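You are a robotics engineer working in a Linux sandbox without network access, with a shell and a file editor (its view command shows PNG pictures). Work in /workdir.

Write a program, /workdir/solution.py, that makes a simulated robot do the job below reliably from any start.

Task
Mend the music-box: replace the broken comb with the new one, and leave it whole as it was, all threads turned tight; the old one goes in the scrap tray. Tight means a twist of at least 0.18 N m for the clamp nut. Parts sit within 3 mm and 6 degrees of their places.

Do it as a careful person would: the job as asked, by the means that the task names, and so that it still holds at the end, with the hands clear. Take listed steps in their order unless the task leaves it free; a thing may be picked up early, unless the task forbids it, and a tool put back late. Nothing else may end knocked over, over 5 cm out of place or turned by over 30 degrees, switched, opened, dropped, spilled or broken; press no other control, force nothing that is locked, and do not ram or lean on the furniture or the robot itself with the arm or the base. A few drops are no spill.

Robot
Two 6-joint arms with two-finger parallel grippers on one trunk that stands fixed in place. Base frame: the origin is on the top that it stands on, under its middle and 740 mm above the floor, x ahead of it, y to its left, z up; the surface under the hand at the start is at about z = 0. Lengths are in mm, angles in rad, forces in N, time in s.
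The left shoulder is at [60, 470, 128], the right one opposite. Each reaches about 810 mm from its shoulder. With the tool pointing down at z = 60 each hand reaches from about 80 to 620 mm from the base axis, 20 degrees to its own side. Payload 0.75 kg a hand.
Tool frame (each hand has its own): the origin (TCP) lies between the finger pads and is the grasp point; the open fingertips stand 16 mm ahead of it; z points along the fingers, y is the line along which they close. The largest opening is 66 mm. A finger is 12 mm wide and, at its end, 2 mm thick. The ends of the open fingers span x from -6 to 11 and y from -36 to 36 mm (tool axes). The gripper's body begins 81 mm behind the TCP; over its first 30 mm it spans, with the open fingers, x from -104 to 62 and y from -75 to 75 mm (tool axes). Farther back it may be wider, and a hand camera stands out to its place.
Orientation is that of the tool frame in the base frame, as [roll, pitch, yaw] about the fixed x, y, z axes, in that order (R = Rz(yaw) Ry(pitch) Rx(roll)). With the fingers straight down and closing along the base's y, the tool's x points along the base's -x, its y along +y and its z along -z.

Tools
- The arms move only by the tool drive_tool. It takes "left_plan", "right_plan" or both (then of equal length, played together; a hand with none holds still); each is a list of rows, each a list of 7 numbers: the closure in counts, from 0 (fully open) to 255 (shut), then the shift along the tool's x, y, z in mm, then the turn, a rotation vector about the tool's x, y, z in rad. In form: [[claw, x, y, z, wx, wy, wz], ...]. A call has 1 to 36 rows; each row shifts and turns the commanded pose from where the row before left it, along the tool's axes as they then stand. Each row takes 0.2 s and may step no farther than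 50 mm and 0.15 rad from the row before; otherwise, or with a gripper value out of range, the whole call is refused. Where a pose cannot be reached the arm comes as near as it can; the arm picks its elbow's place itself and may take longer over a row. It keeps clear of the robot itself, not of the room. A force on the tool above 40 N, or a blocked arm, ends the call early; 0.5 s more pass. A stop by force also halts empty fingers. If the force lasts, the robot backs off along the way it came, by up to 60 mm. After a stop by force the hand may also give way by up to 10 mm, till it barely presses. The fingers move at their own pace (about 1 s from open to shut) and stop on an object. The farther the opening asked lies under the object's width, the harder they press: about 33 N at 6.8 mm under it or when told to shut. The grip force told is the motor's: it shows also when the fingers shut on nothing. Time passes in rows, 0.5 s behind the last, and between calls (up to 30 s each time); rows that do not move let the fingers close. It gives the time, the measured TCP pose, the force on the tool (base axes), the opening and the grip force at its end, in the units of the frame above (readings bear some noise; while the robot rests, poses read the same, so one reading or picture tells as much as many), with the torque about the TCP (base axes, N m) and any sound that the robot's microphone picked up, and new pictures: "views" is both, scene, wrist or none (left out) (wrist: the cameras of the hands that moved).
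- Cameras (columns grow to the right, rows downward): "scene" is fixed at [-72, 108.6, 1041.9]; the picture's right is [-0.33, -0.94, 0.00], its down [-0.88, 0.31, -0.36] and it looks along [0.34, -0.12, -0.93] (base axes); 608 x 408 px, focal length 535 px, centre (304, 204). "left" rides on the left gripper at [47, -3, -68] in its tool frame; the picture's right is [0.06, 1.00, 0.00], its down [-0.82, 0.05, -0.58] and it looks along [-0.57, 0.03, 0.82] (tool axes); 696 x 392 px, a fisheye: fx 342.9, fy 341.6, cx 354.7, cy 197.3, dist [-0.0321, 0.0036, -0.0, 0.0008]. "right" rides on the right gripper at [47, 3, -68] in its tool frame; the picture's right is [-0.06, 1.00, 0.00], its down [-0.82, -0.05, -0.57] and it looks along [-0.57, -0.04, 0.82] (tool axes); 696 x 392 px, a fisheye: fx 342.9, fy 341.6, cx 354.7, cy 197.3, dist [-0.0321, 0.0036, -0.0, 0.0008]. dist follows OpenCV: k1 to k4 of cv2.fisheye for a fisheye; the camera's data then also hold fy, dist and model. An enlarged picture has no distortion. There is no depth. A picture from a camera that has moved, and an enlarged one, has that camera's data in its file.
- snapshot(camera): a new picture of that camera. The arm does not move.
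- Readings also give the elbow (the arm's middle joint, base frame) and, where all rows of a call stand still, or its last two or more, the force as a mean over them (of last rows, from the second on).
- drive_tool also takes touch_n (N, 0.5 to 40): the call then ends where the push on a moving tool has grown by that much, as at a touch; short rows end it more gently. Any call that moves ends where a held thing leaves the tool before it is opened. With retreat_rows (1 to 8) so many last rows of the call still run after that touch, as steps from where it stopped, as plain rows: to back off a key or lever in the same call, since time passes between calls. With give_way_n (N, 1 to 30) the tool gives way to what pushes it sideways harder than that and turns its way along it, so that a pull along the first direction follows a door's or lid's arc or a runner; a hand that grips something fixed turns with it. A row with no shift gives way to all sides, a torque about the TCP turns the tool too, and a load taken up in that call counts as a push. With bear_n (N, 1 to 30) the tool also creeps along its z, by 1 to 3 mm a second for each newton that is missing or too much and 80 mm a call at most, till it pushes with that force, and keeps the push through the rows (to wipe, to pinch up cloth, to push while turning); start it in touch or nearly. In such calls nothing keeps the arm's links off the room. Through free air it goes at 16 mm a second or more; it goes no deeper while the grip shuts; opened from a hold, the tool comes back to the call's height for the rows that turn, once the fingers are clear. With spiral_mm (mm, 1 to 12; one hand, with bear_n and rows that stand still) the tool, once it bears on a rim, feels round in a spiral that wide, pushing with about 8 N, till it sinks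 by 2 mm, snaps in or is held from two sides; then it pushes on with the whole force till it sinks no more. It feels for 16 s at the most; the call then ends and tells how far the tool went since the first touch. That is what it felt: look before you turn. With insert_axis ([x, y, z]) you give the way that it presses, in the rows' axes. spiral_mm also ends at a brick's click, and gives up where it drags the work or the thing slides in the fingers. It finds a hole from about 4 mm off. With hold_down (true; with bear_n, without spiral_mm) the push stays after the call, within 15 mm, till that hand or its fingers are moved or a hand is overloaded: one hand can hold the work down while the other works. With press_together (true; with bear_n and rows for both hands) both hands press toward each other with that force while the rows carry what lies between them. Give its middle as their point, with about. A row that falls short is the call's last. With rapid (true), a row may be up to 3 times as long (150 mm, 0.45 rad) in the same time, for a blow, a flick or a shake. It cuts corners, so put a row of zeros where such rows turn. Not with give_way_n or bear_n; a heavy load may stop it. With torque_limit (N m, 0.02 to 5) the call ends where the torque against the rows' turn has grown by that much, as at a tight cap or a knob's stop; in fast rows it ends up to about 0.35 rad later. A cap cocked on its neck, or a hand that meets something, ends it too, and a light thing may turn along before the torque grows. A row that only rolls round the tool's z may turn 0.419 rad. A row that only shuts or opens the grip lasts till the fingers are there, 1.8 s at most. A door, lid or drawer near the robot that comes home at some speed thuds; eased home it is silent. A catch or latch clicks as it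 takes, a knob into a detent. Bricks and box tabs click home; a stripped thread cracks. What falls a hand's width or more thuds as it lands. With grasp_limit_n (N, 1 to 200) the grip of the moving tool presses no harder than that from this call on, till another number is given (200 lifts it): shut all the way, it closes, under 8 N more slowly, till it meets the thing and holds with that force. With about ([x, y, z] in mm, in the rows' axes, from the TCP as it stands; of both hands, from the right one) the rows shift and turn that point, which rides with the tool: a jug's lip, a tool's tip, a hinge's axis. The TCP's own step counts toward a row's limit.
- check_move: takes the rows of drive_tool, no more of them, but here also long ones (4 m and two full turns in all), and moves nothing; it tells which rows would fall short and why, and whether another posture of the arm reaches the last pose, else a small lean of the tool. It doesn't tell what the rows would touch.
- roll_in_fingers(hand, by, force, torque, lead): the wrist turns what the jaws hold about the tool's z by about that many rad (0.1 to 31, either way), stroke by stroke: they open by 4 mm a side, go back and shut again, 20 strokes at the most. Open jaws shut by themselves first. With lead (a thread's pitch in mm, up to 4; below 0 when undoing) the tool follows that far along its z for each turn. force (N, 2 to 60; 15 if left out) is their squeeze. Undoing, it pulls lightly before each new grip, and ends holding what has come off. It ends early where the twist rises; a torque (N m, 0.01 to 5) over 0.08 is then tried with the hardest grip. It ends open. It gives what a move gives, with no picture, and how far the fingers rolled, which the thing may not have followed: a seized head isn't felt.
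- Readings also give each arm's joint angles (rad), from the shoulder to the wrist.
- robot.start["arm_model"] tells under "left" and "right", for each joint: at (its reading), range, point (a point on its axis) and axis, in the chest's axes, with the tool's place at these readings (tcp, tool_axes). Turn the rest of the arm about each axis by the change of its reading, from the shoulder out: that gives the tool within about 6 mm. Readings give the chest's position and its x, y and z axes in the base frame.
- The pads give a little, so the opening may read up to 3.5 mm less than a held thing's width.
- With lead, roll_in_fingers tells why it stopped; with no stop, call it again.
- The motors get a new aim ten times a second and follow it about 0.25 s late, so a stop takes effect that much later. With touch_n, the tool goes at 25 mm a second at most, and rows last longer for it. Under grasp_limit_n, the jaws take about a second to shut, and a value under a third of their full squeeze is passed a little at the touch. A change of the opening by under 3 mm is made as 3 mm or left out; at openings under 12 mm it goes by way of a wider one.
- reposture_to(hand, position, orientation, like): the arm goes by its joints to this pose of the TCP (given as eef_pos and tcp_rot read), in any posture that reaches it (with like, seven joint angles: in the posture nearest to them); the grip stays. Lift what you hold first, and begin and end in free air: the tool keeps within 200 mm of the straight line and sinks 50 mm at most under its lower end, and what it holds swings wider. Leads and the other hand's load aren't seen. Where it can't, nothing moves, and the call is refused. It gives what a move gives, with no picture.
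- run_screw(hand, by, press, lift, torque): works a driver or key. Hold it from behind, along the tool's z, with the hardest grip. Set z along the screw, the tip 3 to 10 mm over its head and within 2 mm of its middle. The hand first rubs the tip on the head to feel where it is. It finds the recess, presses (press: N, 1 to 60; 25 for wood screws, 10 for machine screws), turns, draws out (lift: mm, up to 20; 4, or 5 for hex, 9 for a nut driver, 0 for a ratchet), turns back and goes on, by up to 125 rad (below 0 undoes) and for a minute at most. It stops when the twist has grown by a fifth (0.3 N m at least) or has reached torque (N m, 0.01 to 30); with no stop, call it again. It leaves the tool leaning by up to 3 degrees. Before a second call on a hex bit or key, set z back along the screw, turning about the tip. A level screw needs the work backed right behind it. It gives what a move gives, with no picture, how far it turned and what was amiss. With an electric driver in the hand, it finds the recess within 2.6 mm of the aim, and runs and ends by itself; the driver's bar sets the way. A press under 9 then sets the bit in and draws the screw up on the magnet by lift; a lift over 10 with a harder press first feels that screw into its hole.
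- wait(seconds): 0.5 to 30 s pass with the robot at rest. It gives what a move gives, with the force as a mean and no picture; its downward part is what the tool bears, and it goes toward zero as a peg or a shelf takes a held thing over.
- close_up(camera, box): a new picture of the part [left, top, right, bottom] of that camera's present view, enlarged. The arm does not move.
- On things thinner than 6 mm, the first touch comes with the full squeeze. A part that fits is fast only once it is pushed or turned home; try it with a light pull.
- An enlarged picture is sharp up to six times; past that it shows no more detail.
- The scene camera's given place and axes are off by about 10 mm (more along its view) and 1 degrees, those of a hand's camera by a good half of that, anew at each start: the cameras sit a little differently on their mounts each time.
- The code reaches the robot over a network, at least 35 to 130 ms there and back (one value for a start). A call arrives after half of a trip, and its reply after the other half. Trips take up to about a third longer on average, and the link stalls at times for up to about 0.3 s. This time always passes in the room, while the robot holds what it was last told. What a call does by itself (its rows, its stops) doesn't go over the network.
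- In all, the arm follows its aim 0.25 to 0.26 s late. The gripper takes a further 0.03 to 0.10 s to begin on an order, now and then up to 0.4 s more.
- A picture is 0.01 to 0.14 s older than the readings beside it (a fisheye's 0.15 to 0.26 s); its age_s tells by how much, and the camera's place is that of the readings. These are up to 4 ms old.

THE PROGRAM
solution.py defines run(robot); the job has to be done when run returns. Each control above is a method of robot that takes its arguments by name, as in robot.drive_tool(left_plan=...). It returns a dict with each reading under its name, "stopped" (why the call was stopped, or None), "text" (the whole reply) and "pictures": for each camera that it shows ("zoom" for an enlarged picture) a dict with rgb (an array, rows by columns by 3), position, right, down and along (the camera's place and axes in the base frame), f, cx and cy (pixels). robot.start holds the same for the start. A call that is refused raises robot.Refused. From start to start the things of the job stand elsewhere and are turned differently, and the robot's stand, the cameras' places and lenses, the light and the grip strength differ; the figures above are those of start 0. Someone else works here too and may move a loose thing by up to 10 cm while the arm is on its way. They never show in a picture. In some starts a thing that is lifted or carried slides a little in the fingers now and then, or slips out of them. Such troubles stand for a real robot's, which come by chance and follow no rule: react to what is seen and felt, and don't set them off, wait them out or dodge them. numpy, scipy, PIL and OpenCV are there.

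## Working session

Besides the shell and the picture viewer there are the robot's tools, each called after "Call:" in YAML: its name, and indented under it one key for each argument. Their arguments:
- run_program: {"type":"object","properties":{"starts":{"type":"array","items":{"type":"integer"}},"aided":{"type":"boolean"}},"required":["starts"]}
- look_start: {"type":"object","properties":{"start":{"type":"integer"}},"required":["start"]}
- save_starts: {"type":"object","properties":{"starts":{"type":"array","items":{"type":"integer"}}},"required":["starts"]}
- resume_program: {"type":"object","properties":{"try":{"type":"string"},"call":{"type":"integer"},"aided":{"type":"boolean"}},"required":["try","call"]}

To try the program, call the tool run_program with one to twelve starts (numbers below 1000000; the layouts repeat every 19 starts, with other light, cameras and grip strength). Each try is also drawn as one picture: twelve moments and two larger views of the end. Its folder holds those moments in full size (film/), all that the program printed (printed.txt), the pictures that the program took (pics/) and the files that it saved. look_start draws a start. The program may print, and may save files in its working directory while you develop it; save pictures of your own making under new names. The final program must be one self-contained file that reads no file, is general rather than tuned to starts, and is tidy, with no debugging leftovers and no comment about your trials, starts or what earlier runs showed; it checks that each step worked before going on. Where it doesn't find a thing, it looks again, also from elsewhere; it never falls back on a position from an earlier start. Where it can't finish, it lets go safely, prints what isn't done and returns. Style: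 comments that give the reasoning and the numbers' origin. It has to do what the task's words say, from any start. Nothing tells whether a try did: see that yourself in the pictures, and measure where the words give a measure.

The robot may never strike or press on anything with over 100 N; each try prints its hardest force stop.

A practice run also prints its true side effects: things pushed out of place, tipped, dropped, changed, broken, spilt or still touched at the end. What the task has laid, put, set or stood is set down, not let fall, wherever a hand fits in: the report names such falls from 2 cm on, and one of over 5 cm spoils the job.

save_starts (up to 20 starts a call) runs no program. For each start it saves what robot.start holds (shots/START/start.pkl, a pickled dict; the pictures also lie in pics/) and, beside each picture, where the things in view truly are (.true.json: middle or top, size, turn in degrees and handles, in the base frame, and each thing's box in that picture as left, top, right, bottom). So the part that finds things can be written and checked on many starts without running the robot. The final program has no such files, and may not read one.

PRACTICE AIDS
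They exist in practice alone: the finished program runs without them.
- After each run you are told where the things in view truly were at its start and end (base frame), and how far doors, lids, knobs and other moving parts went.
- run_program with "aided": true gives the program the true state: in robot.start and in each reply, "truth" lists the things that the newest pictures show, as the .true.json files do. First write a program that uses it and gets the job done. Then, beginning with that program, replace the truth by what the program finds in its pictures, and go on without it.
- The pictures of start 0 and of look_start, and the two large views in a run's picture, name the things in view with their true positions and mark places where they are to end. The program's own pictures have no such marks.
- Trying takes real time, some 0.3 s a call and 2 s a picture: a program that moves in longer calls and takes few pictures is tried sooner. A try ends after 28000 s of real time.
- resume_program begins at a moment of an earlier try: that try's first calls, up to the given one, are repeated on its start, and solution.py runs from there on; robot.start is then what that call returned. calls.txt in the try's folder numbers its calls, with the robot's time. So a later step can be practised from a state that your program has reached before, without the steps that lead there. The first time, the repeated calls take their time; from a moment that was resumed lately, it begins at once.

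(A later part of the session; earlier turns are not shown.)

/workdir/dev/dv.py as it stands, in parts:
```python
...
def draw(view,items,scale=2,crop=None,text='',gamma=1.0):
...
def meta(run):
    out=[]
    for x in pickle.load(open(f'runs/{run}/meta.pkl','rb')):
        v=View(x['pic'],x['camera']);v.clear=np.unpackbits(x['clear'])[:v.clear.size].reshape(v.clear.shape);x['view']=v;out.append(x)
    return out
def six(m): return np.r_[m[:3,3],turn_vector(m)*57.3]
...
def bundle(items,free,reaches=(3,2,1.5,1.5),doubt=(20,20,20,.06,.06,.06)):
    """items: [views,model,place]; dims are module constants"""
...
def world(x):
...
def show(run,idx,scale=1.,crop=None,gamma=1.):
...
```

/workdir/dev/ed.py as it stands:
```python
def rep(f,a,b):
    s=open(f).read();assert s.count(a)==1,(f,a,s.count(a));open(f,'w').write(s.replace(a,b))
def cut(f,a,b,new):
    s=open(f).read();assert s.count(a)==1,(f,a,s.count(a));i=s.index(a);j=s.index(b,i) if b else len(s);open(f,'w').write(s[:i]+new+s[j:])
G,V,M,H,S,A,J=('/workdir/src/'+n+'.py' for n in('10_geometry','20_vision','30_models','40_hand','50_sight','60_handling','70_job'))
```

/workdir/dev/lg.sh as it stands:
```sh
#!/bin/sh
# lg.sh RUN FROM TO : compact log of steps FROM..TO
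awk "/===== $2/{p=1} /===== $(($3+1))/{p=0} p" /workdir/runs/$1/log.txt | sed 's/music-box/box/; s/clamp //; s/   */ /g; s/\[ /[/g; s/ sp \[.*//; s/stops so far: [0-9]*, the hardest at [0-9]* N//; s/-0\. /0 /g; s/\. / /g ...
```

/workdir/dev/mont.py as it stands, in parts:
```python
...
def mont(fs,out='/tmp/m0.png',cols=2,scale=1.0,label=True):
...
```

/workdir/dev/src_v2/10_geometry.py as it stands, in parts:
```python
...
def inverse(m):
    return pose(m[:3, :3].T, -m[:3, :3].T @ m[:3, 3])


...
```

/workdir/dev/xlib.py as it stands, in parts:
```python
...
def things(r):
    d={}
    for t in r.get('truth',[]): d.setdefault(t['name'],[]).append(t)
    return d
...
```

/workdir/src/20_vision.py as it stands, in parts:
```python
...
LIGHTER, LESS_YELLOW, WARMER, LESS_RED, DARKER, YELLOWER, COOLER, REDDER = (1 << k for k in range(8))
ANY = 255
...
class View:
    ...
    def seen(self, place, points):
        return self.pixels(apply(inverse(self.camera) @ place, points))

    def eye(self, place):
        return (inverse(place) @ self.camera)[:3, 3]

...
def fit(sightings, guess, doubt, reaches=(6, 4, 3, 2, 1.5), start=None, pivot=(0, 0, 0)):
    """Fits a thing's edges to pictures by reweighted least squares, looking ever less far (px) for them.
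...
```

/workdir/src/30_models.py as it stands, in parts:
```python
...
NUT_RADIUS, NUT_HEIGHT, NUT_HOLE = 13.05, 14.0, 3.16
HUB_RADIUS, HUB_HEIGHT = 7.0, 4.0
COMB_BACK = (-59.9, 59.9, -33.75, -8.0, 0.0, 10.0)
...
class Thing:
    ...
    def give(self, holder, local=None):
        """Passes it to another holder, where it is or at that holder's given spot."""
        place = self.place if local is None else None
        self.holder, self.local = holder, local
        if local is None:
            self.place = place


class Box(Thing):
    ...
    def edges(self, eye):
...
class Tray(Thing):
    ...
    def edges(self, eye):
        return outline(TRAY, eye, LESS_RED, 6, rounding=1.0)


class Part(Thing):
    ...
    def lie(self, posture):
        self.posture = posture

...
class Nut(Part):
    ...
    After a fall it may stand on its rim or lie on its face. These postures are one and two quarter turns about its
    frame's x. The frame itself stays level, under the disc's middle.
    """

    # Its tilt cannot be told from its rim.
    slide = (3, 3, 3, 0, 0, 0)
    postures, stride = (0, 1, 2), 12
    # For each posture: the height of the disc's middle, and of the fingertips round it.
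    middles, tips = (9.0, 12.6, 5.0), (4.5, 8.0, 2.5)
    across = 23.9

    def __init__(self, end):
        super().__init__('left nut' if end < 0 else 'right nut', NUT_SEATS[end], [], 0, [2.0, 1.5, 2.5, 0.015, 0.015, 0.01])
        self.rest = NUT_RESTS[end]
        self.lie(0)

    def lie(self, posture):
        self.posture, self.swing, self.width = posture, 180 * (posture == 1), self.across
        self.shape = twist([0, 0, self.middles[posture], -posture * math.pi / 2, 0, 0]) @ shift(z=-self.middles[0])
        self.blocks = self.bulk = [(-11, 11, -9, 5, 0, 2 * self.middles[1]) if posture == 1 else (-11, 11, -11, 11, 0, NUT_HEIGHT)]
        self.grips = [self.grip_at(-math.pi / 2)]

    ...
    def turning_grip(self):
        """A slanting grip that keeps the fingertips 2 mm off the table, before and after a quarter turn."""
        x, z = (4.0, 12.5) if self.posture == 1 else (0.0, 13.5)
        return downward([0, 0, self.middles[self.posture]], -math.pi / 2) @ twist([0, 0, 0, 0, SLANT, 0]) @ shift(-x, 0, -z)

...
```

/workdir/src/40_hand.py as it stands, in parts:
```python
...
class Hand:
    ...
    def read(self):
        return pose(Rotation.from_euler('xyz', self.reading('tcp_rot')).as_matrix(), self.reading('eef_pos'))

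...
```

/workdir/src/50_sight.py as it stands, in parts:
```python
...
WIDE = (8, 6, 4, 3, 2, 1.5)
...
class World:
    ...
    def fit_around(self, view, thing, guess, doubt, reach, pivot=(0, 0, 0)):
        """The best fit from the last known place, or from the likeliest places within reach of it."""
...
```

```bash
cd /workdir && sh dev/lg.sh 034_start12 1 1 | cut -c1-150
```

```text
===== 1
 #10 t=638 see r box 0.87 n=540 d [0.2 -0.2 0 0 0 0 ] tcp [41.2 -42.6 127.6]
 #10 t=638 part r right nut 0.84 n=107 [0.8 19.6 -7.4 -12.4 -0.2 0 ]
 #11 t=646 see r box 0.82 n=377 d [-0.6 -0.3 -0.3 0.5 0.1 -0.1] tcp [42 -15.6 110.8]
 #11 t=646 part r right nut 0.80 n=103 [0.8 19.7 -6.9 -12.4 -0.1 0 ]
 #12 t=650 see r box 0.78 n=330 d [0.1 0.1 0.1 0 0 0 ] tcp [41.1 -13.3 93.7]
 #12 t=650 part r right nut 0.80 n=101 [0.8 19.9 -7.1 -11.6 0.6 -0.1]
 #13 t=655 see r box 0.75 n=282 d [0 0 0 0 0.1 -0.1] tcp [42.9 -14.2 87.8]
 #13 t=655 part r right nut 0.81 n=103 [1.1 20.6 -6.2 -11.3 0 0.1]
 down right nut [-0.55 0.24 -0.78 0.18 -0.2 -0.14] F [0.4 1.9 4.4] T [-0.23 0.02 0.04] z 74.9
 #14 t=659 held r right nut 0.63 n=81 [2.9 0.2 1.7 -3.2 0.2 180 ] gap 23.7
 #15 t=663 held r right nut 0.46 n=74 [2.9 0 1.9 2.7 -0.4 -180 ] gap 23.7
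 #16 t=666 held r right nut 0.49 n=79 [3.5 0.2 2.9 -3.2 0.4 180 ] gap 23.7
 [448 drive_tool] stopped in row 32 (right hand): TOUCH; CP now lies on the row's line, as far along as the tool got
 [449 drive_tool] stopped in row 6 (right hand): TOUCH; CP now lies on the row's line, as far along as the tool got
 [450 drive_tool] stopped in row 3 (right hand): TOUCH; CP now lies on the row's line, as far along as the tool got
 set down right nut [5.76] F [0.7 0.7 -0.9] T [0.02 0.03 -0.02] z 23.4
 #17 t=687 see r box 0.80 n=345 d [-5.8 2.6 -1.6 -1 -0.2 0.8] tcp [26.6 159.4 206.6]
 #17 fallen r right nut | 0.91 p0 [303 -130 -4.] h-122 t1 | 0.46 p0 [211 -153 46.] h-122 t1 | 0.45 p1 [216 -140 35.] h100 t7
 #18 t=693 see r box 0.74 n=48 d [0.1 -4.1 -9.7 -1.6 -0.6 -0.5] tcp [22.9 146.3 65.4]
 #18 fallen r right nut | 0.89 p0 [284 -110 14.] h-122 t42 | 0.86 p0 [303 -131 -9.] h-122 t1 | 0.81 p0 [304 -132 -7.] h-122 t1
 #19 t=704 see r box 0.68 n=76 d [1.8 5.7 9.8 1 1 0.5] tcp [19.6 94.8 207.5]
 #19 t=704 part r right nut 0.23 n=41 [-32.8 123.2 -49.2 43.9 -1.2 -0.4]
 #20 t=707 see r box 0.70 n=81 d [0.4 -0.1 0.5 0 0.1 0 ] tcp [16.4 69.1 204.5]
 #20 t=707 part r right nut 0.26 n=43 [-29 121.6 -50.4 42.9 -0.6 -0.1]
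 #21 t=710 see r box 0.65 n=72 d [1.6 -1.8 1.2 0.5 0.4 0.3] tcp [-39.4 30.4 196.6]
 #21 t=710 part r right nut 0.42 n=37 [-28 122.2 -51.4 43.5 -0.4 -0.1]
 #22 t=713 see r box 0.47 n=17 d [-0.8 -0.3 2.4 0 0.6 -2.3] tcp [10.3 78.6 76.9]
 #22 t=713 part r right nut 0.17 n=13 [-24.6 117.7 -54.2 44.5 0 0.4]
 #23 t=716 see r box 0.82 n=88 d [1.5 1.1 -3.6 -0.1 -0.7 1.9] tcp [15 61.9 185.5]
 #23 t=716 part r right nut 0.24 n=19 [-26.9 122.1 -51.5 43.6 -0.4 0.3]
 #24 t=719 see r box 0.75 n=113 d [0.4 -4.2 1.7 1.2 0.1 0.6] tcp [-44.5 18.6 209.7]
 #24 t=719 part r right nut 0.25 n=15 [-30.7 116.1 -55.7 44.9 -1 0 ]
 #25 t=722 see r box 0.73 n=114 d [-1.2 -5.5 -1 1.4 0 -0.6] tcp [70.8 93.5 195.1]
 #25 t=722 part r right nut 0.30 n=39 [-29.7 115.3 -54.3 44.8 -0.5 0.2]
 #26 t=725 see r box 0.87 n=238 d [1.8 5.2 0.3 -1.6 -0.5 0.4] tcp [55.5 8.8 204 ]
 #26 t=725 part r right nut 0.02 n=3 [-28.7 119.6 -52.7 44.1 -0.7 0.1]
!!!! Trouble: the right nut is not where it was.
 #27 t=729 see r box 0.87 n=80 d [1.1 0.7 -0.4 -0.2 0.4 -0.1] tcp [15.7 61.6 199.9]
 #27 fallen r right nut | 0.91 p0 [307 -129 -3.] h-122 t1 | 0.86 p0 [302 -125 8.] h-122 t5 | 0.47 p1 [217 -130 59.] h159 t5
 #28 t=735 see r box 0.83 n=63 d [-2.3 -0.7 1 0.2 -0.1 -1 ] tcp [19.5 101.8 71.5]
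 #28 fallen r right nut | 0.89 p0 [306 -130 -0.] h-122 t1 | 0.87 p0 [305 -129 2.] h-122 t2
 #29 t=740 see r right nut 0.88 n=113 d [-0.7 0.1 -0.1 0 0 0 ] tcp [0 0.2 89.7]
 #30 t=743 see r right nut 0.90 n=117 d [-0.2 0 0.1 0 0 0 ] tcp [-2.3 -0.2 77.2]
 #31 t=747 see r right nut 0.91 n=118 d [-0.5 0 0.1 0.1 -0.4 0 ] tcp [-0.9 -0.9 34.7]
 down right nut [0.53 2.01 -0.37 0.25 0.12 -0.37] F [-0.4 1.1 4.7] T [-0.24 0.14 -0.01] z 20.9
 #32 t=752 held r right nut 0.89 n=116 [-0.2 0.2 0.4 0.2 0.3 0 ] gap 23.7
 #33 t=756 held r right nut 0.88 n=114 [-0.2 0.2 0.4 0.3 0.3 0 ] gap 23.7
!!!! dropped from [-7 9 37.]
 #34 t=769 see r box 0.86 n=452 d [5.3 2.5 -0.1 -0.8 -0.1 1 ] tcp [39 -49.4 210.2]
 #34 fallen r right nut | 0.93 p2 [201 -70 53.] h-121 t3 | 0.93 p2 [203 -71 50.] h-121 t2 | 0.84 p2 [205 -72 46.] h-121 t1
 #35 t=774 see r box 0.75 n=353 d [-1.5 -1.9 -0.5 0.9 -0.1 -0.3] tcp [29.4 -19.2 126.1]
 #35 fallen r right nut | 0.85 p2 [203 -72 53.] h-121 t3 | 0.84 p2 [204 -72 52.] h-121 t2 | 0.81 p2 [205 -73 50.] h-121 t2
!!!! found p 2 holder box [203 -72 51 0 0 -121.] truth [([232.0, 57.0, 33.0], 0), ([200.0, -74.0, 59.0], 180)]
```

```bash
cd /workdir && sh dev/lg.sh 034_start12 2 2 | cut -c1-170
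```

```text
===== 2
 #36 t=780 see r box 0.69 n=379 d [-0.2 -0.8 0.2 0.2 -0.1 -0.4] tcp [29.8 -19.8 124.8]
 #36 t=780 part r right nut 0.79 n=124 [-10.3 45.2 -8.6 0 0 0.5]
 #37 t=782 see r box 0.71 n=250 d [-0.8 0.8 -0.1 -0.2 0 0.3] tcp [31 10.3 107 ]
 #37 t=782 part r right nut 0.76 n=115 [-10.1 45.7 -8.6 0 0 0.5]
 #38 t=786 see r box 0.72 n=269 d [-0.2 -0.3 0.4 0 0 -0.1] tcp [31.2 9.2 91.6]
 #38 t=786 part r right nut 0.72 n=107 [-10.2 45.7 -8.6 0 0 0.5]
 #39 t=790 see r box 0.74 n=259 d [0.2 0.2 -0.2 0.1 0 0 ] tcp [31.1 9.7 87.1]
 #39 t=790 part r right nut 0.73 n=109 [-10.2 45.7 -8.5 0 0 0.5]
 down right nut [0.4 1.07 -0.05 -0.38 0.15 -0.03] F [0.2 2.3 4 ] T [-0.22 0.03 0.02] z 70.0
 #40 t=796 held r right nut 0.76 n=135 [0.7 0.1 -0.4 0.1 -1.6 0 ] gap 24.0
 #41 t=799 held r right nut 0.76 n=135 [0.8 0.1 -0.5 0.1 -1.5 0 ] gap 24.0
 #42 t=802 held r right nut 0.76 n=135 [0.8 0.1 -0.6 0.1 -1.5 0 ] gap 24.0
 [549 drive_tool] stopped in row 31 (right hand): TOUCH; CP now lies on the row's line, as far along as the tool got
 set down right nut [0.35] F [4.9 4.5 0.2] T [-0.02 0.15 -0.04] z 19.4
 #43 t=821 see r box 0.00 n=0 d [0 0 0 0 0 0.] tcp [186 143.5 202.6]
 #43 fallen r right nut | 0.89 p0 [133 -368 7.] h-147 t55 | 0.82 p2 [255 -295 -2.] h-142 t2 | 0.78 p2 [253 -292 6.] h-142 t5
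 [557 drive_tool] right hand out of reach, approached as far as the arm can: row 8 (row 8: the arm would meet the robot's body; short by 4.0 mm and 0.0 rad)
 #44 fallen r right nut | 0.54 p1 [121 -389 3.] h133 t26 | 0.50 p1 [111 -382 -0.] h132 t27
 #45 t=832 see r box 0.54 n=14 d [-1.7 1.3 -3.3 -0.2 0.3 0.2] tcp [126.9 108.8 195.6]
 #45 fallen r right nut | 0.72 p2 [256 -293 -6.] h-142 t3 | 0.61 p2 [145 -381 1.] h-146 t47 | 0.60 p0 [255 -291 -6.] h-142 t1
 #46 t=838 see r box 0.00 n=0 d [0 0 0 0 0 0.] tcp [174.7 144.8 68.5]
 #46 fallen r right nut | 0.80 p2 [253 -291 -1.] h-142 t4 | 0.79 p2 [252 -290 1.] h-142 t5 | 0.52 p0 [254 -292 -7.] h-142 t2
 #47 t=845 see r right nut 0.75 n=133 d [-7.1 -0.1 7.4 0.9 0.3 -0.1] tcp [-6.4 7.8 107.6]
 #48 t=848 see r right nut 0.71 n=124 d [-1.6 1.2 -0.9 0.1 -0.1 -0.1] tcp [-1.7 9 59.8]
 #49 t=852 see r right nut 0.72 n=125 d [-0.7 0.7 -0.6 0.1 -0.4 0 ] tcp [0 9.5 30.2]
 down right nut [-0.24 1.15 -1.46 0.29 0.25 0.12] F [1.9 -0.1 5.4] T [0.04 0.18 0.19] z 16.5
 #50 t=856 held r right nut 0.73 n=129 [-1 0.3 -1.2 0.9 0.4 0.7] gap 24.2
 #51 t=860 held r right nut 0.73 n=129 [-1 0.3 -1.2 0.8 0.4 0.7] gap 24.2
 [586 drive_tool] stopped in row 23 (right hand): TOUCH; CP now lies on the row's line, as far along as the tool got
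 [587 drive_tool] stopped in row 5 (right hand): TOUCH; CP now lies on the row's line, as far along as the tool got
 [588 drive_tool] stopped in row 4 (right hand): TOUCH; CP now lies on the row's line, as far along as the tool got
 set down right nut [7.87] F [1.4 2 1.2] T [0.05 0.07 -0.04] z 30.5
 #52 t=882 see r box 0.00 n=0 d [0 0 0 0 0 0.] tcp [166.9 150.7 203.3]
 #52 fallen r right nut | 0.43 p1 [255 -294 5.] h-102 t6
 #53 t=888 see r box 0.00 n=0 d [0 0 0 0 0 0.] tcp [172.7 151.3 79.3]
 #53 fallen r right nut | 0.61 p1 [252 -295 4.] h-163 t2 | 0.46 p1 [253 -296 -1.] h103 t1 | 0.44 p1 [254 -297 -4.] h83 t2
 #54 t=895 see r right nut 0.43 n=93 d [-6.2 2.4 1.6 1.1 0.8 -0.2] tcp [-7.6 14.1 101.1]
 #55 t=897 see r right nut 0.48 n=104 d [-1.1 1.7 0.8 0.2 0.1 -0.7] tcp [0.7 12.6 65.4]
 #56 t=902 see r right nut 0.88 n=179 d [-1.6 0.5 2.1 4.2 0.1 -0.8] tcp [-2.7 11.6 36.9]
 #57 t=906 see r right nut 0.73 n=150 d [-0.9 1.1 2.4 1.2 0.1 -0.3] tcp [-1.6 11.7 37.5]
 #58 t=910 see r right nut 0.72 n=148 d [0.2 0.7 1.5 0.9 0 -0.4] tcp [0.8 12.2 35.8]
 down right nut [1.38 0.09 -3.63 -0.68 -0.57 -0.41] F [-3.1 -6 21.7] T [-0.04 -0.41 -0.16] z 23.5
 #59 t=915 held r right nut 0.69 n=142 [-0.4 -0.1 -4.4 0.6 -1 -0.5] gap 23.8
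 #60 t=919 held r right nut 0.70 n=145 [-0.1 0 -5 0.6 -1 -0.4] gap 23.8
 [626 drive_tool] stopped in row 16 (right hand): TOUCH; CP now lies on the row's line, as far along as the tool got
 [627 drive_tool] stopped in row 5 (right hand): TOUCH; CP now lies on the row's line, as far along as the tool got
 [628 drive_tool] stopped in row 5 (right hand): TOUCH; CP now lies on the row's line, as far along as the tool got
 set down right nut [13.72] F [-0.4 -2.9 1 ] T [0.23 0.02 0.05] z 36.8
 #61 t=940 see r box 0.00 n=0 d [0 0 0 0 0 0.] tcp [176.1 153.1 202.4]
 #61 fallen r right nut | 0.91 p0 [264 -317 12.] h-163 t7 | 0.68 p2 [264 -318 13.] h-163 t12
 #62 fallen r right nut | 0.90 p0 [252 -302 10.] h-163 t8 | 0.63 p2 [252 -304 12.] h-163 t17
 #63 t=948 see r box 0.91 n=118 d [0 0.1 0 0 0 0 ] tcp [186.1 169.7 86.6]
 #63 t=948 part r right nut 0.91 n=118 [157.1 207.9 -50.4 5.5 -5.8 0.1]
 #64 t=954 see r box 0.42 n=102 d [1.6 5 0.7 -3 0.2 2.4] tcp [199.4 176.8 74 ]
 #64 t=954 part r right nut 0.86 n=110 [157.5 207.6 -48.9 5.1 -5.2 0.1]
 #65 t=959 see r box 0.52 n=92 d [2.3 2.5 -1 0.2 -0.2 0 ] tcp [201.3 173.8 44.9]
 #65 t=959 part r right nut 0.90 n=110 [156.5 207.6 -50.1 4.3 -3.9 0 ]
 #66 t=964 see r box 0.54 n=107 d [0.2 -0.3 -0.4 0 -0.1 0 ] tcp [198.3 170.4 45.8]
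 #66 t=964 part r right nut 0.91 n=118 [156.3 207.8 -50.2 4.6 -3.5 0 ]
 down right nut [0.18 0.24 0.08 -0.3 -0.03 -0.16] F [1.5 1.5 5.1] T [-0.18 0.13 0.1 ] z 30.2
 #67 t=969 held r right nut 0.91 n=118 [0.5 -1.8 1.1 -1.3 -1.2 -75 ] gap 23.5
 #68 t=973 held r right nut 0.90 n=117 [0.5 -1.8 1.1 -1.2 -1.1 -75 ] gap 23.5
 #69 t=979 held r right nut 0.89 n=115 [0.5 -1.9 1.1 -1.2 -1.2 -75 ] gap 23.5
 [663 drive_tool] stopped in row 22 (right hand): TOUCH; CP now lies on the row's line, as far along as the tool got
 [664 drive_tool] stopped in row 4 (right hand): TOUCH; CP now lies on the row's line, as far along as the tool got
 [665 drive_tool] stopped in row 4 (right hand): TOUCH; CP now lies on the row's line, as far along as the tool got
 set down right nut [9.87] F [0.6 1.2 0.4] T [0.02 0.01 -0.04] z 29.3
 #70 fallen r right nut | 0.91 p0 [262 -315 5.] h-122 t3 | 0.67 p2 [263 -314 5.] h-122 t8 | 0.41 p0 [200 -212 1.] h-122 t1
 #71 fallen r right nut | 0.89 p0 [254 -303 6.] h-122 t5
 #72 t=1003 see r box 0.56 n=90 d [0.1 0.2 -0.6 -0.1 0 -0.3] tcp [232.1 189 78.4]
 #72 t=1003 part r right nut 0.88 n=84 [161 216.6 -53.6 3.2 -4.3 2.5]
 #73 t=1008 see r box 0.89 n=115 d [1.1 -0.5 -2.9 -0.1 -0.1 0 ] tcp [207.3 180.9 67.6]
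 #73 t=1008 part r right nut 0.88 n=114 [161 216.5 -53.4 3.2 -4.2 2.5]
 #74 t=1012 see r box 0.82 n=104 d [1.7 1.7 0.4 0.1 -0.1 0 ] tcp [201.9 181.7 43.7]
 #74 t=1012 part r right nut 0.91 n=118 [160.9 216.6 -53.5 3.5 -4.2 2.5]
 down right nut [-2.41 1.9 -0.87 -0.08 -0.25 0.23] F [0.5 1.1 3.9] T [-0.23 0.19 0.05] z 27.9
 #75 t=1017 held r right nut 0.89 n=115 [-4.5 -0.2 0.9 -1.2 1.8 0 ] gap 24.3
 #76 t=1020 held r right nut 0.89 n=115 [-4.4 -0.3 0.9 -1.4 1.9 0 ] gap 24.3
 #77 t=1027 held r right nut 0.88 n=113 [-4.5 -0.2 1 -1 1.7 0 ] gap 24.3
!!!! dropped from [11 -9 35.]
 #78 t=1041 see r box 0.83 n=407 d [-11.6 -2.6 -5.5 -6.8 1.1 -1.9] tcp [29.2 -55.5 204.8]
 #78 fallen r right nut | 0.44 p2 [193 -112 58.] h-123 t5 | 0.41 p2 [195 -123 64.] h-123 t4 | 0.40 p2 [215 -149 23.] h-123 t2
 #79 t=1046 see r box 0.80 n=260 d [-1.2 -1 -2.1 0.5 0 -0.8] tcp [68.5 -5.6 129.5]
 #79 fallen r right nut | 0.47 p1 [195 -123 52.] h167 t2 | 0.46 p1 [192 -126 55.] h157 t11 | 0.45 p1 [196 -123 51.] h167 t2
 #80 t=1051 see r box 0.67 n=354 d [2.7 -2.2 1.2 0.2 0.1 1.4] tcp [-31.9 -94.1 196.6]
 #80 fallen r right nut
 #81 t=1057 see r box 0.89 n=421 d [0 -0.4 -1 0 -0.1 -0.7] tcp [84.2 -20.7 194.2]
 #81 fallen r right nut | 0.45 p0 [215 -144 21.] h-123 t5 | 0.44 p2 [207 -119 58.] h-123 t5
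 #82 t=1062 see r box 0.81 n=50 d [-1 0.2 -0.7 0.1 0.2 -0.5] tcp [87.2 30.8 134 ]
 #82 fallen r right nut
 #83 t=1067 see r box 0.84 n=436 d [2.7 1.5 1.8 -1.1 -0.1 0.7] tcp [29 -53.5 196.9]
 #83 fallen r right nut
 #84 fallen r right nut
 #85 fallen r right nut
 #86 t=1086 see r box 0.76 n=263 d [-3.7 -2.7 -2.6 0.8 -0.4 -0.3] tcp [175.4 99.1 196.8]
 #86 fallen r right nut
 #87 fallen r right nut
 #88 t=1095 see r box 0.82 n=346 d [2.3 -1.1 1.4 0.2 0 0.2] tcp [59.1 18.5 202.4]
 #88 fallen r right nut | 0.49 p1 [203 -125 56.] h-166 t7 | 0.44 p1 [199 -127 68.] h-15 t3
 #89 t=1100 see r box 0.72 n=340 d [0 0.6 -0.2 0.1 0 -0.7] tcp [86.1 13.1 129.6]
 #89 fallen r right nut
 #90 t=1106 see r box 0.44 n=16 d [-1.1 -1 3.8 0.1 0.8 0.8] tcp [-32.2 169.8 200.8]
 #90 fallen r right nut | 0.74 p2 [493 -92 15.] h-113 t52 | 0.72 p0 [522 -156 9.] h-116 t45
 #91 fallen r right nut | 0.89 p0 [499 -109 -4.] h-117 t41 | 0.89 p0 [502 -90 -5.] h-117 t41 | 0.89 p0 [501 -101 -4.] h-117 t41
!!!! found p 0 holder box [499 -109 -4 -43 27 -123.] truth [([232.0, 57.0, 33.0], 0), ([53.0, 78.0, 7.0], 0)]
```

```bash
cd /workdir && cat dev/mont.py && python - <<'E'
exec(open('dev/dv.py').read())
ims=show('034_start12',[50,53,55,56,58,59],1.6,(190,120,520,392))
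mont(ims,3,1.0)
E
```

```text
import cv2,numpy as np,sys
def mont(fs,out='/tmp/m0.png',cols=2,scale=1.0,label=True):
    ims=[]
    for f in fs:
        im=cv2.imread(f) if isinstance(f,str) else f
        if scale!=1: im=cv2.resize(im,None,fx=scale,fy=scale,interpolation=cv2.INTER_AREA if scale<1 else cv2.INTER_CUBIC)
        if label and isinstance(f,str):
            cv2.putText(im,f.split('/')[-1][:-4] if '/pics/' not in f else f.split('/')[-3]+'/'+f.split('/')[-1][:-4],(4,14),0,0.45,(255,0,255),1)
        ims.append(im)
    h=max(i.shape[0] for i in ims);w=max(i.shape[1] for i in ims)
    rows=(len(ims)+cols-1)//cols
    M=np.zeros((rows*h,cols*w,3),np.uint8)
    for k,i in enumerate(ims): M[k//cols*h:k//cols*h+i.shape[0],k%cols*w:k%cols*w+i.shape[1]]=i
    cv2.imwrite(out,M)
if __name__=='__main__':
    mont(sys.argv[3:],cols=int(sys.argv[1]),scale=float(sys.argv[2]))Traceback (most recent call last):
  File "<stdin>", line 3, in <module>
  File "/workdir/dev/mont.py", line 12, in mont
    M=np.zeros((rows*h,cols*w,3),np.uint8)
TypeError: 'float' object cannot be interpreted as an integer
```

View /tmp/m0.png

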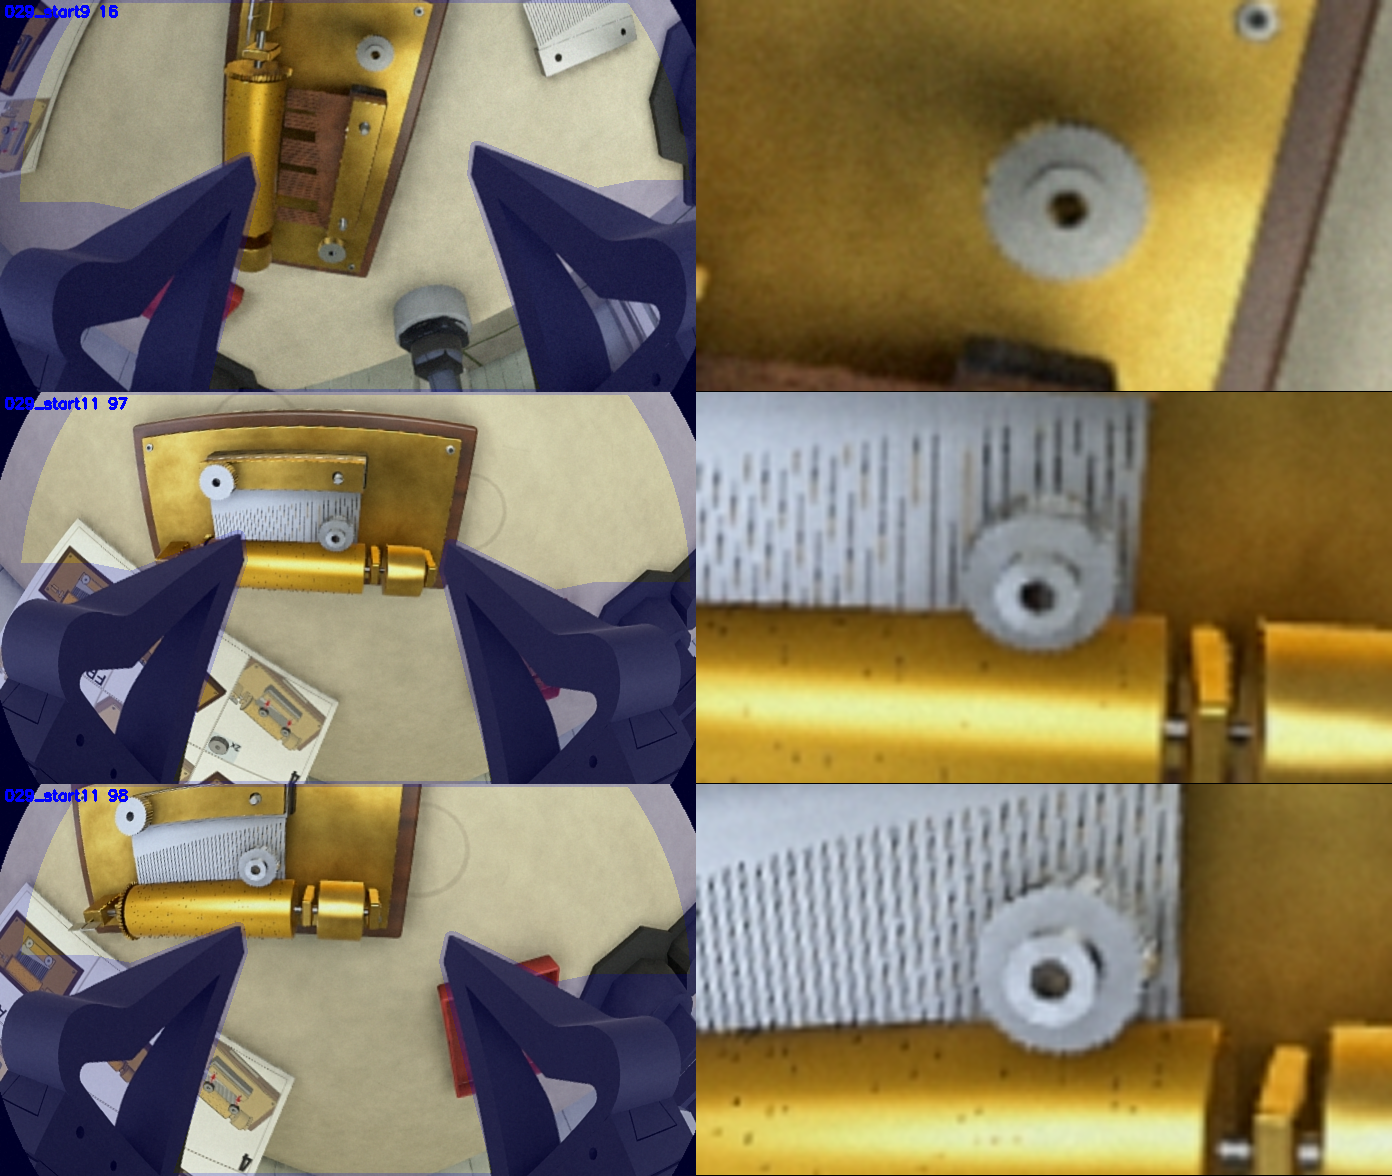

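```bash
cd /workdir && python - <<'E'
exec(open('dev/dv.py').read())
ims=show('034_start12',[50,53,55,56,58,59],1.4,(190,20,520,340))
mont(ims,cols=3)
E
```

```text
(no output)
```

View /tmp/m0.png

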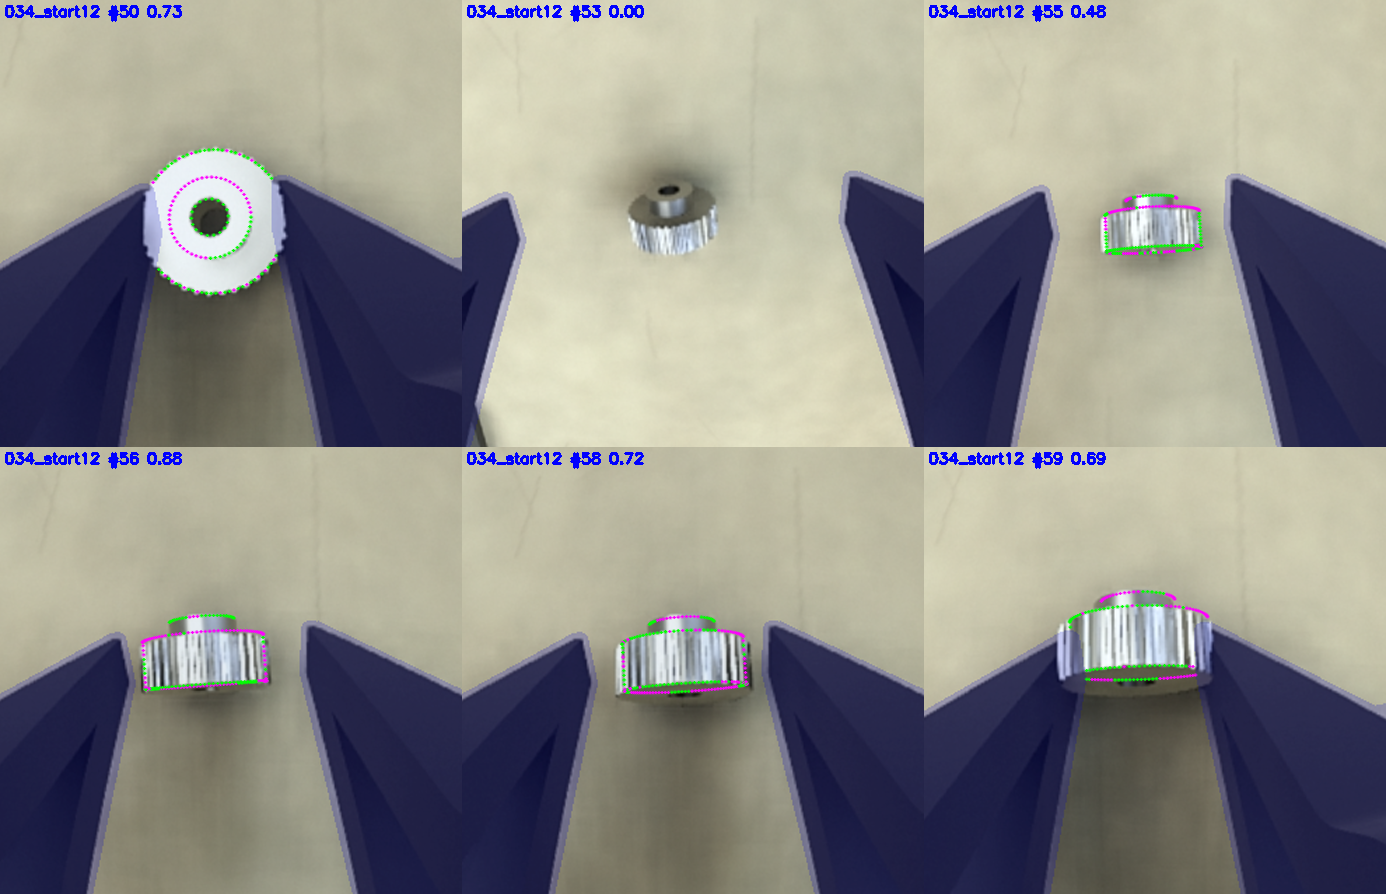

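```bash
cd /workdir && python - <<'E'
exec(open('dev/dv.py').read())
M=meta('034_start12');out=[]
for i in (46,49,53,52,35,9):
    x=M[i];w=world(x);v=x['view']
    if 'fallen' in x:
        k,f=x['fallen'];n=w.things[k];n.lie(f[0][1]);p=f[0][2];n.give(None,p)
    else:
        k,p,_=x['fits'][-1];n=w.things[k]
    c=v.seen(p,np.array([[0,0,8.]]))[0];r=v.picture['f']*22/np.linalg.norm(v.eye(p));s=170/r
    crop=(c[0]-r,c[1]-r,c[0]+r,c[1]+r)
    out+=[draw(v,[],s,crop,str(i)),draw(v,[(lambda e:n.edges(e),p)],s,crop)]
for im in out: pass
mont(out,cols=4)
E
```

```text
(no output)
```

View /tmp/m0.png

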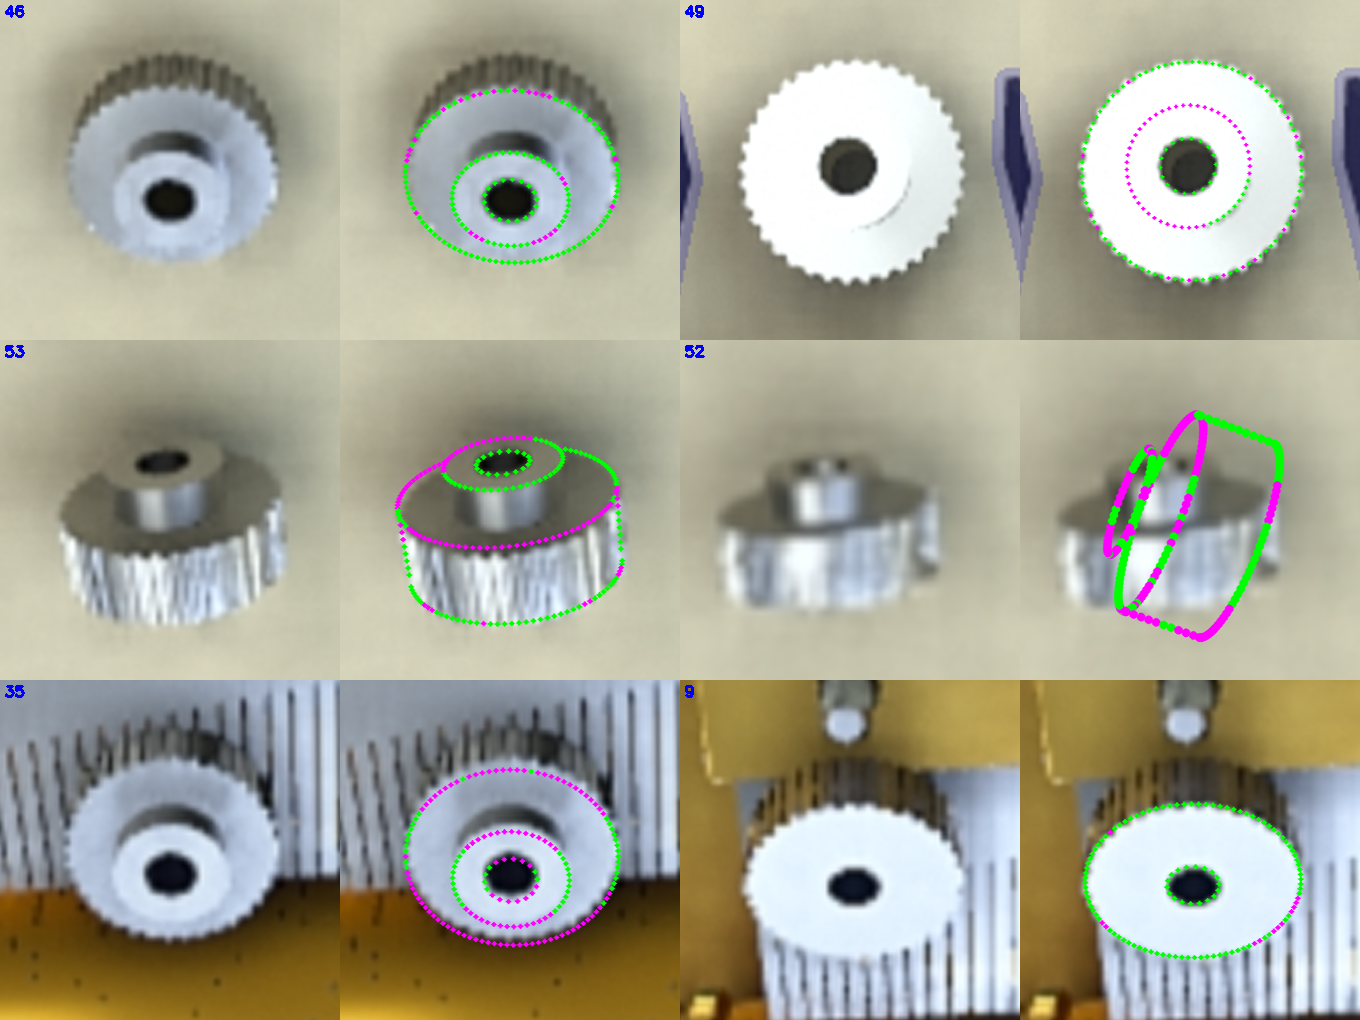

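```bash
cd /workdir && python - <<'E'
exec(open('dev/dv.py').read())
M=meta('034_start12');items=[]
for i in (46,53,35,47,48):
    x=M[i];w=world(x);v=x['view']
    if 'fallen' in x:
        k,f=x['fallen'];n=w.things[k];n.lie(f[0][1]);p=f[0][2];n.give(None,p)
    else:
        k,p,_=x['fits'][-1];n=w.things[k]
    p=fit([(v,n.edges)],p,[10,10,10,.1,.1,.1],WIDE).place
    items.append([[v],n.edges,p])
for it in items[:3]:
    HUB_HEIGHT=4.;HUB_RADIUS=7.
    bundle([it],['HUB_HEIGHT','HUB_RADIUS'],reaches=(4,3,2,1.5,1.5),doubt=(20,20,20,.03,.03,.1));print()
E
```

```text
4 0.813 0.383 {'HUB_HEIGHT': 4.58, 'HUB_RADIUS': 7.04}
3 0.895 0.27 {'HUB_HEIGHT': 4.8, 'HUB_RADIUS': 7.02}
2 0.913 0.25 {'HUB_HEIGHT': 4.87, 'HUB_RADIUS': 7.01}
1.5 0.918 0.244 {'HUB_HEIGHT': 4.93, 'HUB_RADIUS': 7.01}
1.5 0.918 0.255 {'HUB_HEIGHT': 4.97, 'HUB_RADIUS': 7.01}

4 0.502 0.8 {'HUB_HEIGHT': 4.62, 'HUB_RADIUS': 6.95}
3 0.796 0.366 {'HUB_HEIGHT': 4.8, 'HUB_RADIUS': 6.94}
2 0.847 0.272 {'HUB_HEIGHT': 4.83, 'HUB_RADIUS': 6.93}
1.5 0.86 0.248 {'HUB_HEIGHT': 4.84, 'HUB_RADIUS': 6.93}
1.5 0.86 0.261 {'HUB_HEIGHT': 4.84, 'HUB_RADIUS': 6.92}

4 0.877 0.291 {'HUB_HEIGHT': 4.59, 'HUB_RADIUS': 7.01}
3 0.994 0.209 {'HUB_HEIGHT': 4.8, 'HUB_RADIUS': 6.99}
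2 1.0 0.195 {'HUB_HEIGHT': 4.87, 'HUB_RADIUS': 6.99}
1.5 1.0 0.185 {'HUB_HEIGHT': 4.88, 'HUB_RADIUS': 6.99}
1.5 1.0 0.167 {'HUB_HEIGHT': 4.88, 'HUB_RADIUS': 6.99}
```

```bash
cd /workdir && python - <<'E'
exec(open('dev/ed.py').read())
rep(M,"HUB_RADIUS, HUB_HEIGHT = 7.0, 4.0","HUB_RADIUS, HUB_HEIGHT = 7.0, 5.0")
rep(M,"(9.0, 12.6, 5.0), (4.5, 8.0, 2.5)","(9.5, 12.6, 4.5), (4.5, 8.0, 2.5)")
rep(M,"else (0.0, 13.5)","else (0.0, 14.0)")
E
cat > /tmp/t.py <<'E'
exec(open('dev/dv.py').read())
M=meta('034_start12');out=[]
up0=upright
for kind in (ANY,WARMER,WARMER|YELLOWER|LIGHTER):
  for i in (54,55,56,57,58,59):
    x=M[i];w=world(x);v=x['view']
    k,p,_=x['fits'][-1];n=w.things[k];n.give(None,p)
    upright=lambda *a:up0(*a[:6],kind,*a[7:])
    if i==59: v.clear[:]=1
    f=w.fit_around(v,n,p,[4,4,6,.02,.02,.05],(4,4,6))
    print(kind,i,round(f.score,2),six(inverse(p)@f.place),np.linalg.norm(v.eye(f.place)-[0,0,12.6]).round(1))
    p=f.place;c=v.seen(p,np.array([[0,0,12.]]))[0];r=v.picture['f']*20/np.linalg.norm(v.eye(p));s=115/r
    out.append(draw(v,[(n.edges,p)],s,(c[0]-r,c[1]-r,c[0]+r,c[1]+r),str(i)))
mont(out,cols=6)
E
python /tmp/t.py
```

```text
255 54 0.79 [ 0.89 -0.32 -0.5  -1.94  0.    0.6 ] 168.9
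255 55 0.53 [ 0.03 -0.4  -1.47 -1.06  0.02 -0.41] 133.8
255 56 0.88 [ 0.    0.32  1.23 -0.49  0.03  0.  ] 102.2
255 57 0.83 [ 0.45 -0.09  1.35 -1.5  -0.07  0.23] 103.3
255 58 0.76 [-0.22 -1.34 -1.8  -3.76 -0.01 -1.36] 104.6
255 59 0.65 [ 0.    0.29  0.5  -0.13  0.38  1.88] 89.8
4 54 0.8 [ 0.83 -0.25 -0.21 -1.81  0.    0.43] 168.6
4 55 0.63 [ 1.25 -0.2  -0.56 -1.07 -0.    1.19] 133.0
4 56 0.86 [-0.01  0.32  1.3  -0.49  0.04  0.  ] 102.1
4 57 0.79 [ 0.61 -0.18  0.94 -1.59 -0.2   0.36] 103.7
4 58 0.78 [ 1.44 -0.89  0.95 -3.36 -0.14  0.01] 102.0
4 59 0.55 [-1.17 -1.7  -5.66 -3.55  0.02 -1.95] 96.0
37 54 0.74 [ 0.06 -0.05 -0.53 -1.22 -0.   -0.1 ] 168.9
37 55 0.55 [ 0.03 -0.38 -1.48 -1.    0.02 -0.52] 133.9
37 56 0.85 [-0.06  0.32  1.42 -0.49  0.06 -0.02] 102.0
37 57 0.81 [-1.36 -1.19 -1.04 -3.43 -0.02  0.32] 105.6
37 58 0.72 [-1.27 -0.9   2.57 -3.72 -0.15 -0.79] 100.2
37 59 0.63 [ 0.14 -0.64 -0.86 -2.2   0.04 -0.26] 91.3
```

View /tmp/m0.png

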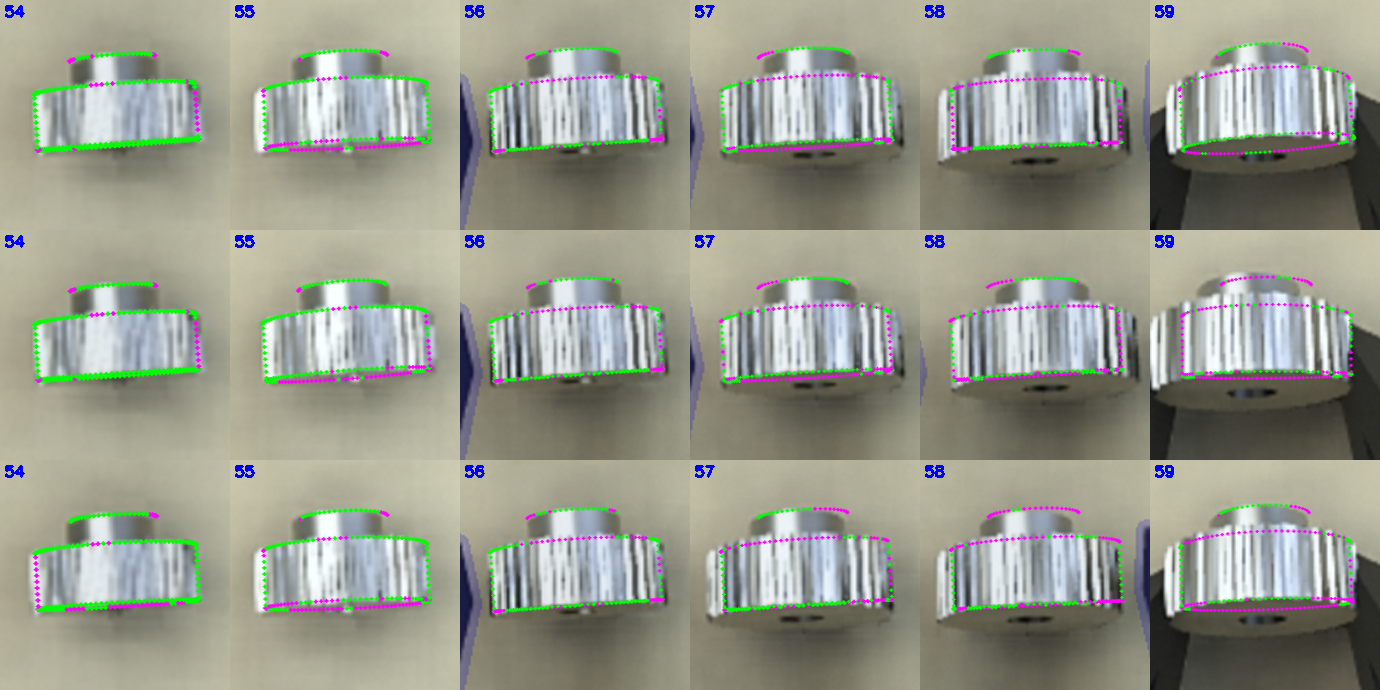

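```bash
cd /workdir && ls runs/034_start12/pics | tail -22 | tr '\n' ' ' && python - <<'E'
exec(open('dev/dv.py').read())
M=meta('034_start12');out=[]
for i in (78,80,83,85):
    v=M[i]['view'];im=draw(v,[],1,None,str(i));c=v.seen(np.eye(4),np.array([[53,78,14.]]))[0];cv2.circle(im,tuple(int(a) for a in c),22,(0,0,255),1);out.append(im)
f=sorted(glob.glob('runs/034_start12/pics/*scene.png'))[-1];out.append(cv2.imread(f))
out.append(draw(M[91]['view'],[],1,None,'91'))
mont(out,cols=2)
E
```

```text
774_right.json 774_right.png 777_right.json 777_right.png 779_scene.json 779_scene.png 782_right.json 782_right.png 785_right.json 785_right.png 788_right.json 788_right.png 791_right.json 791_right.png 794_right.json 794_right.png 797_right.json 797_right.png 800_right.json 800_right.png 803_right.json 803_right.png 
```

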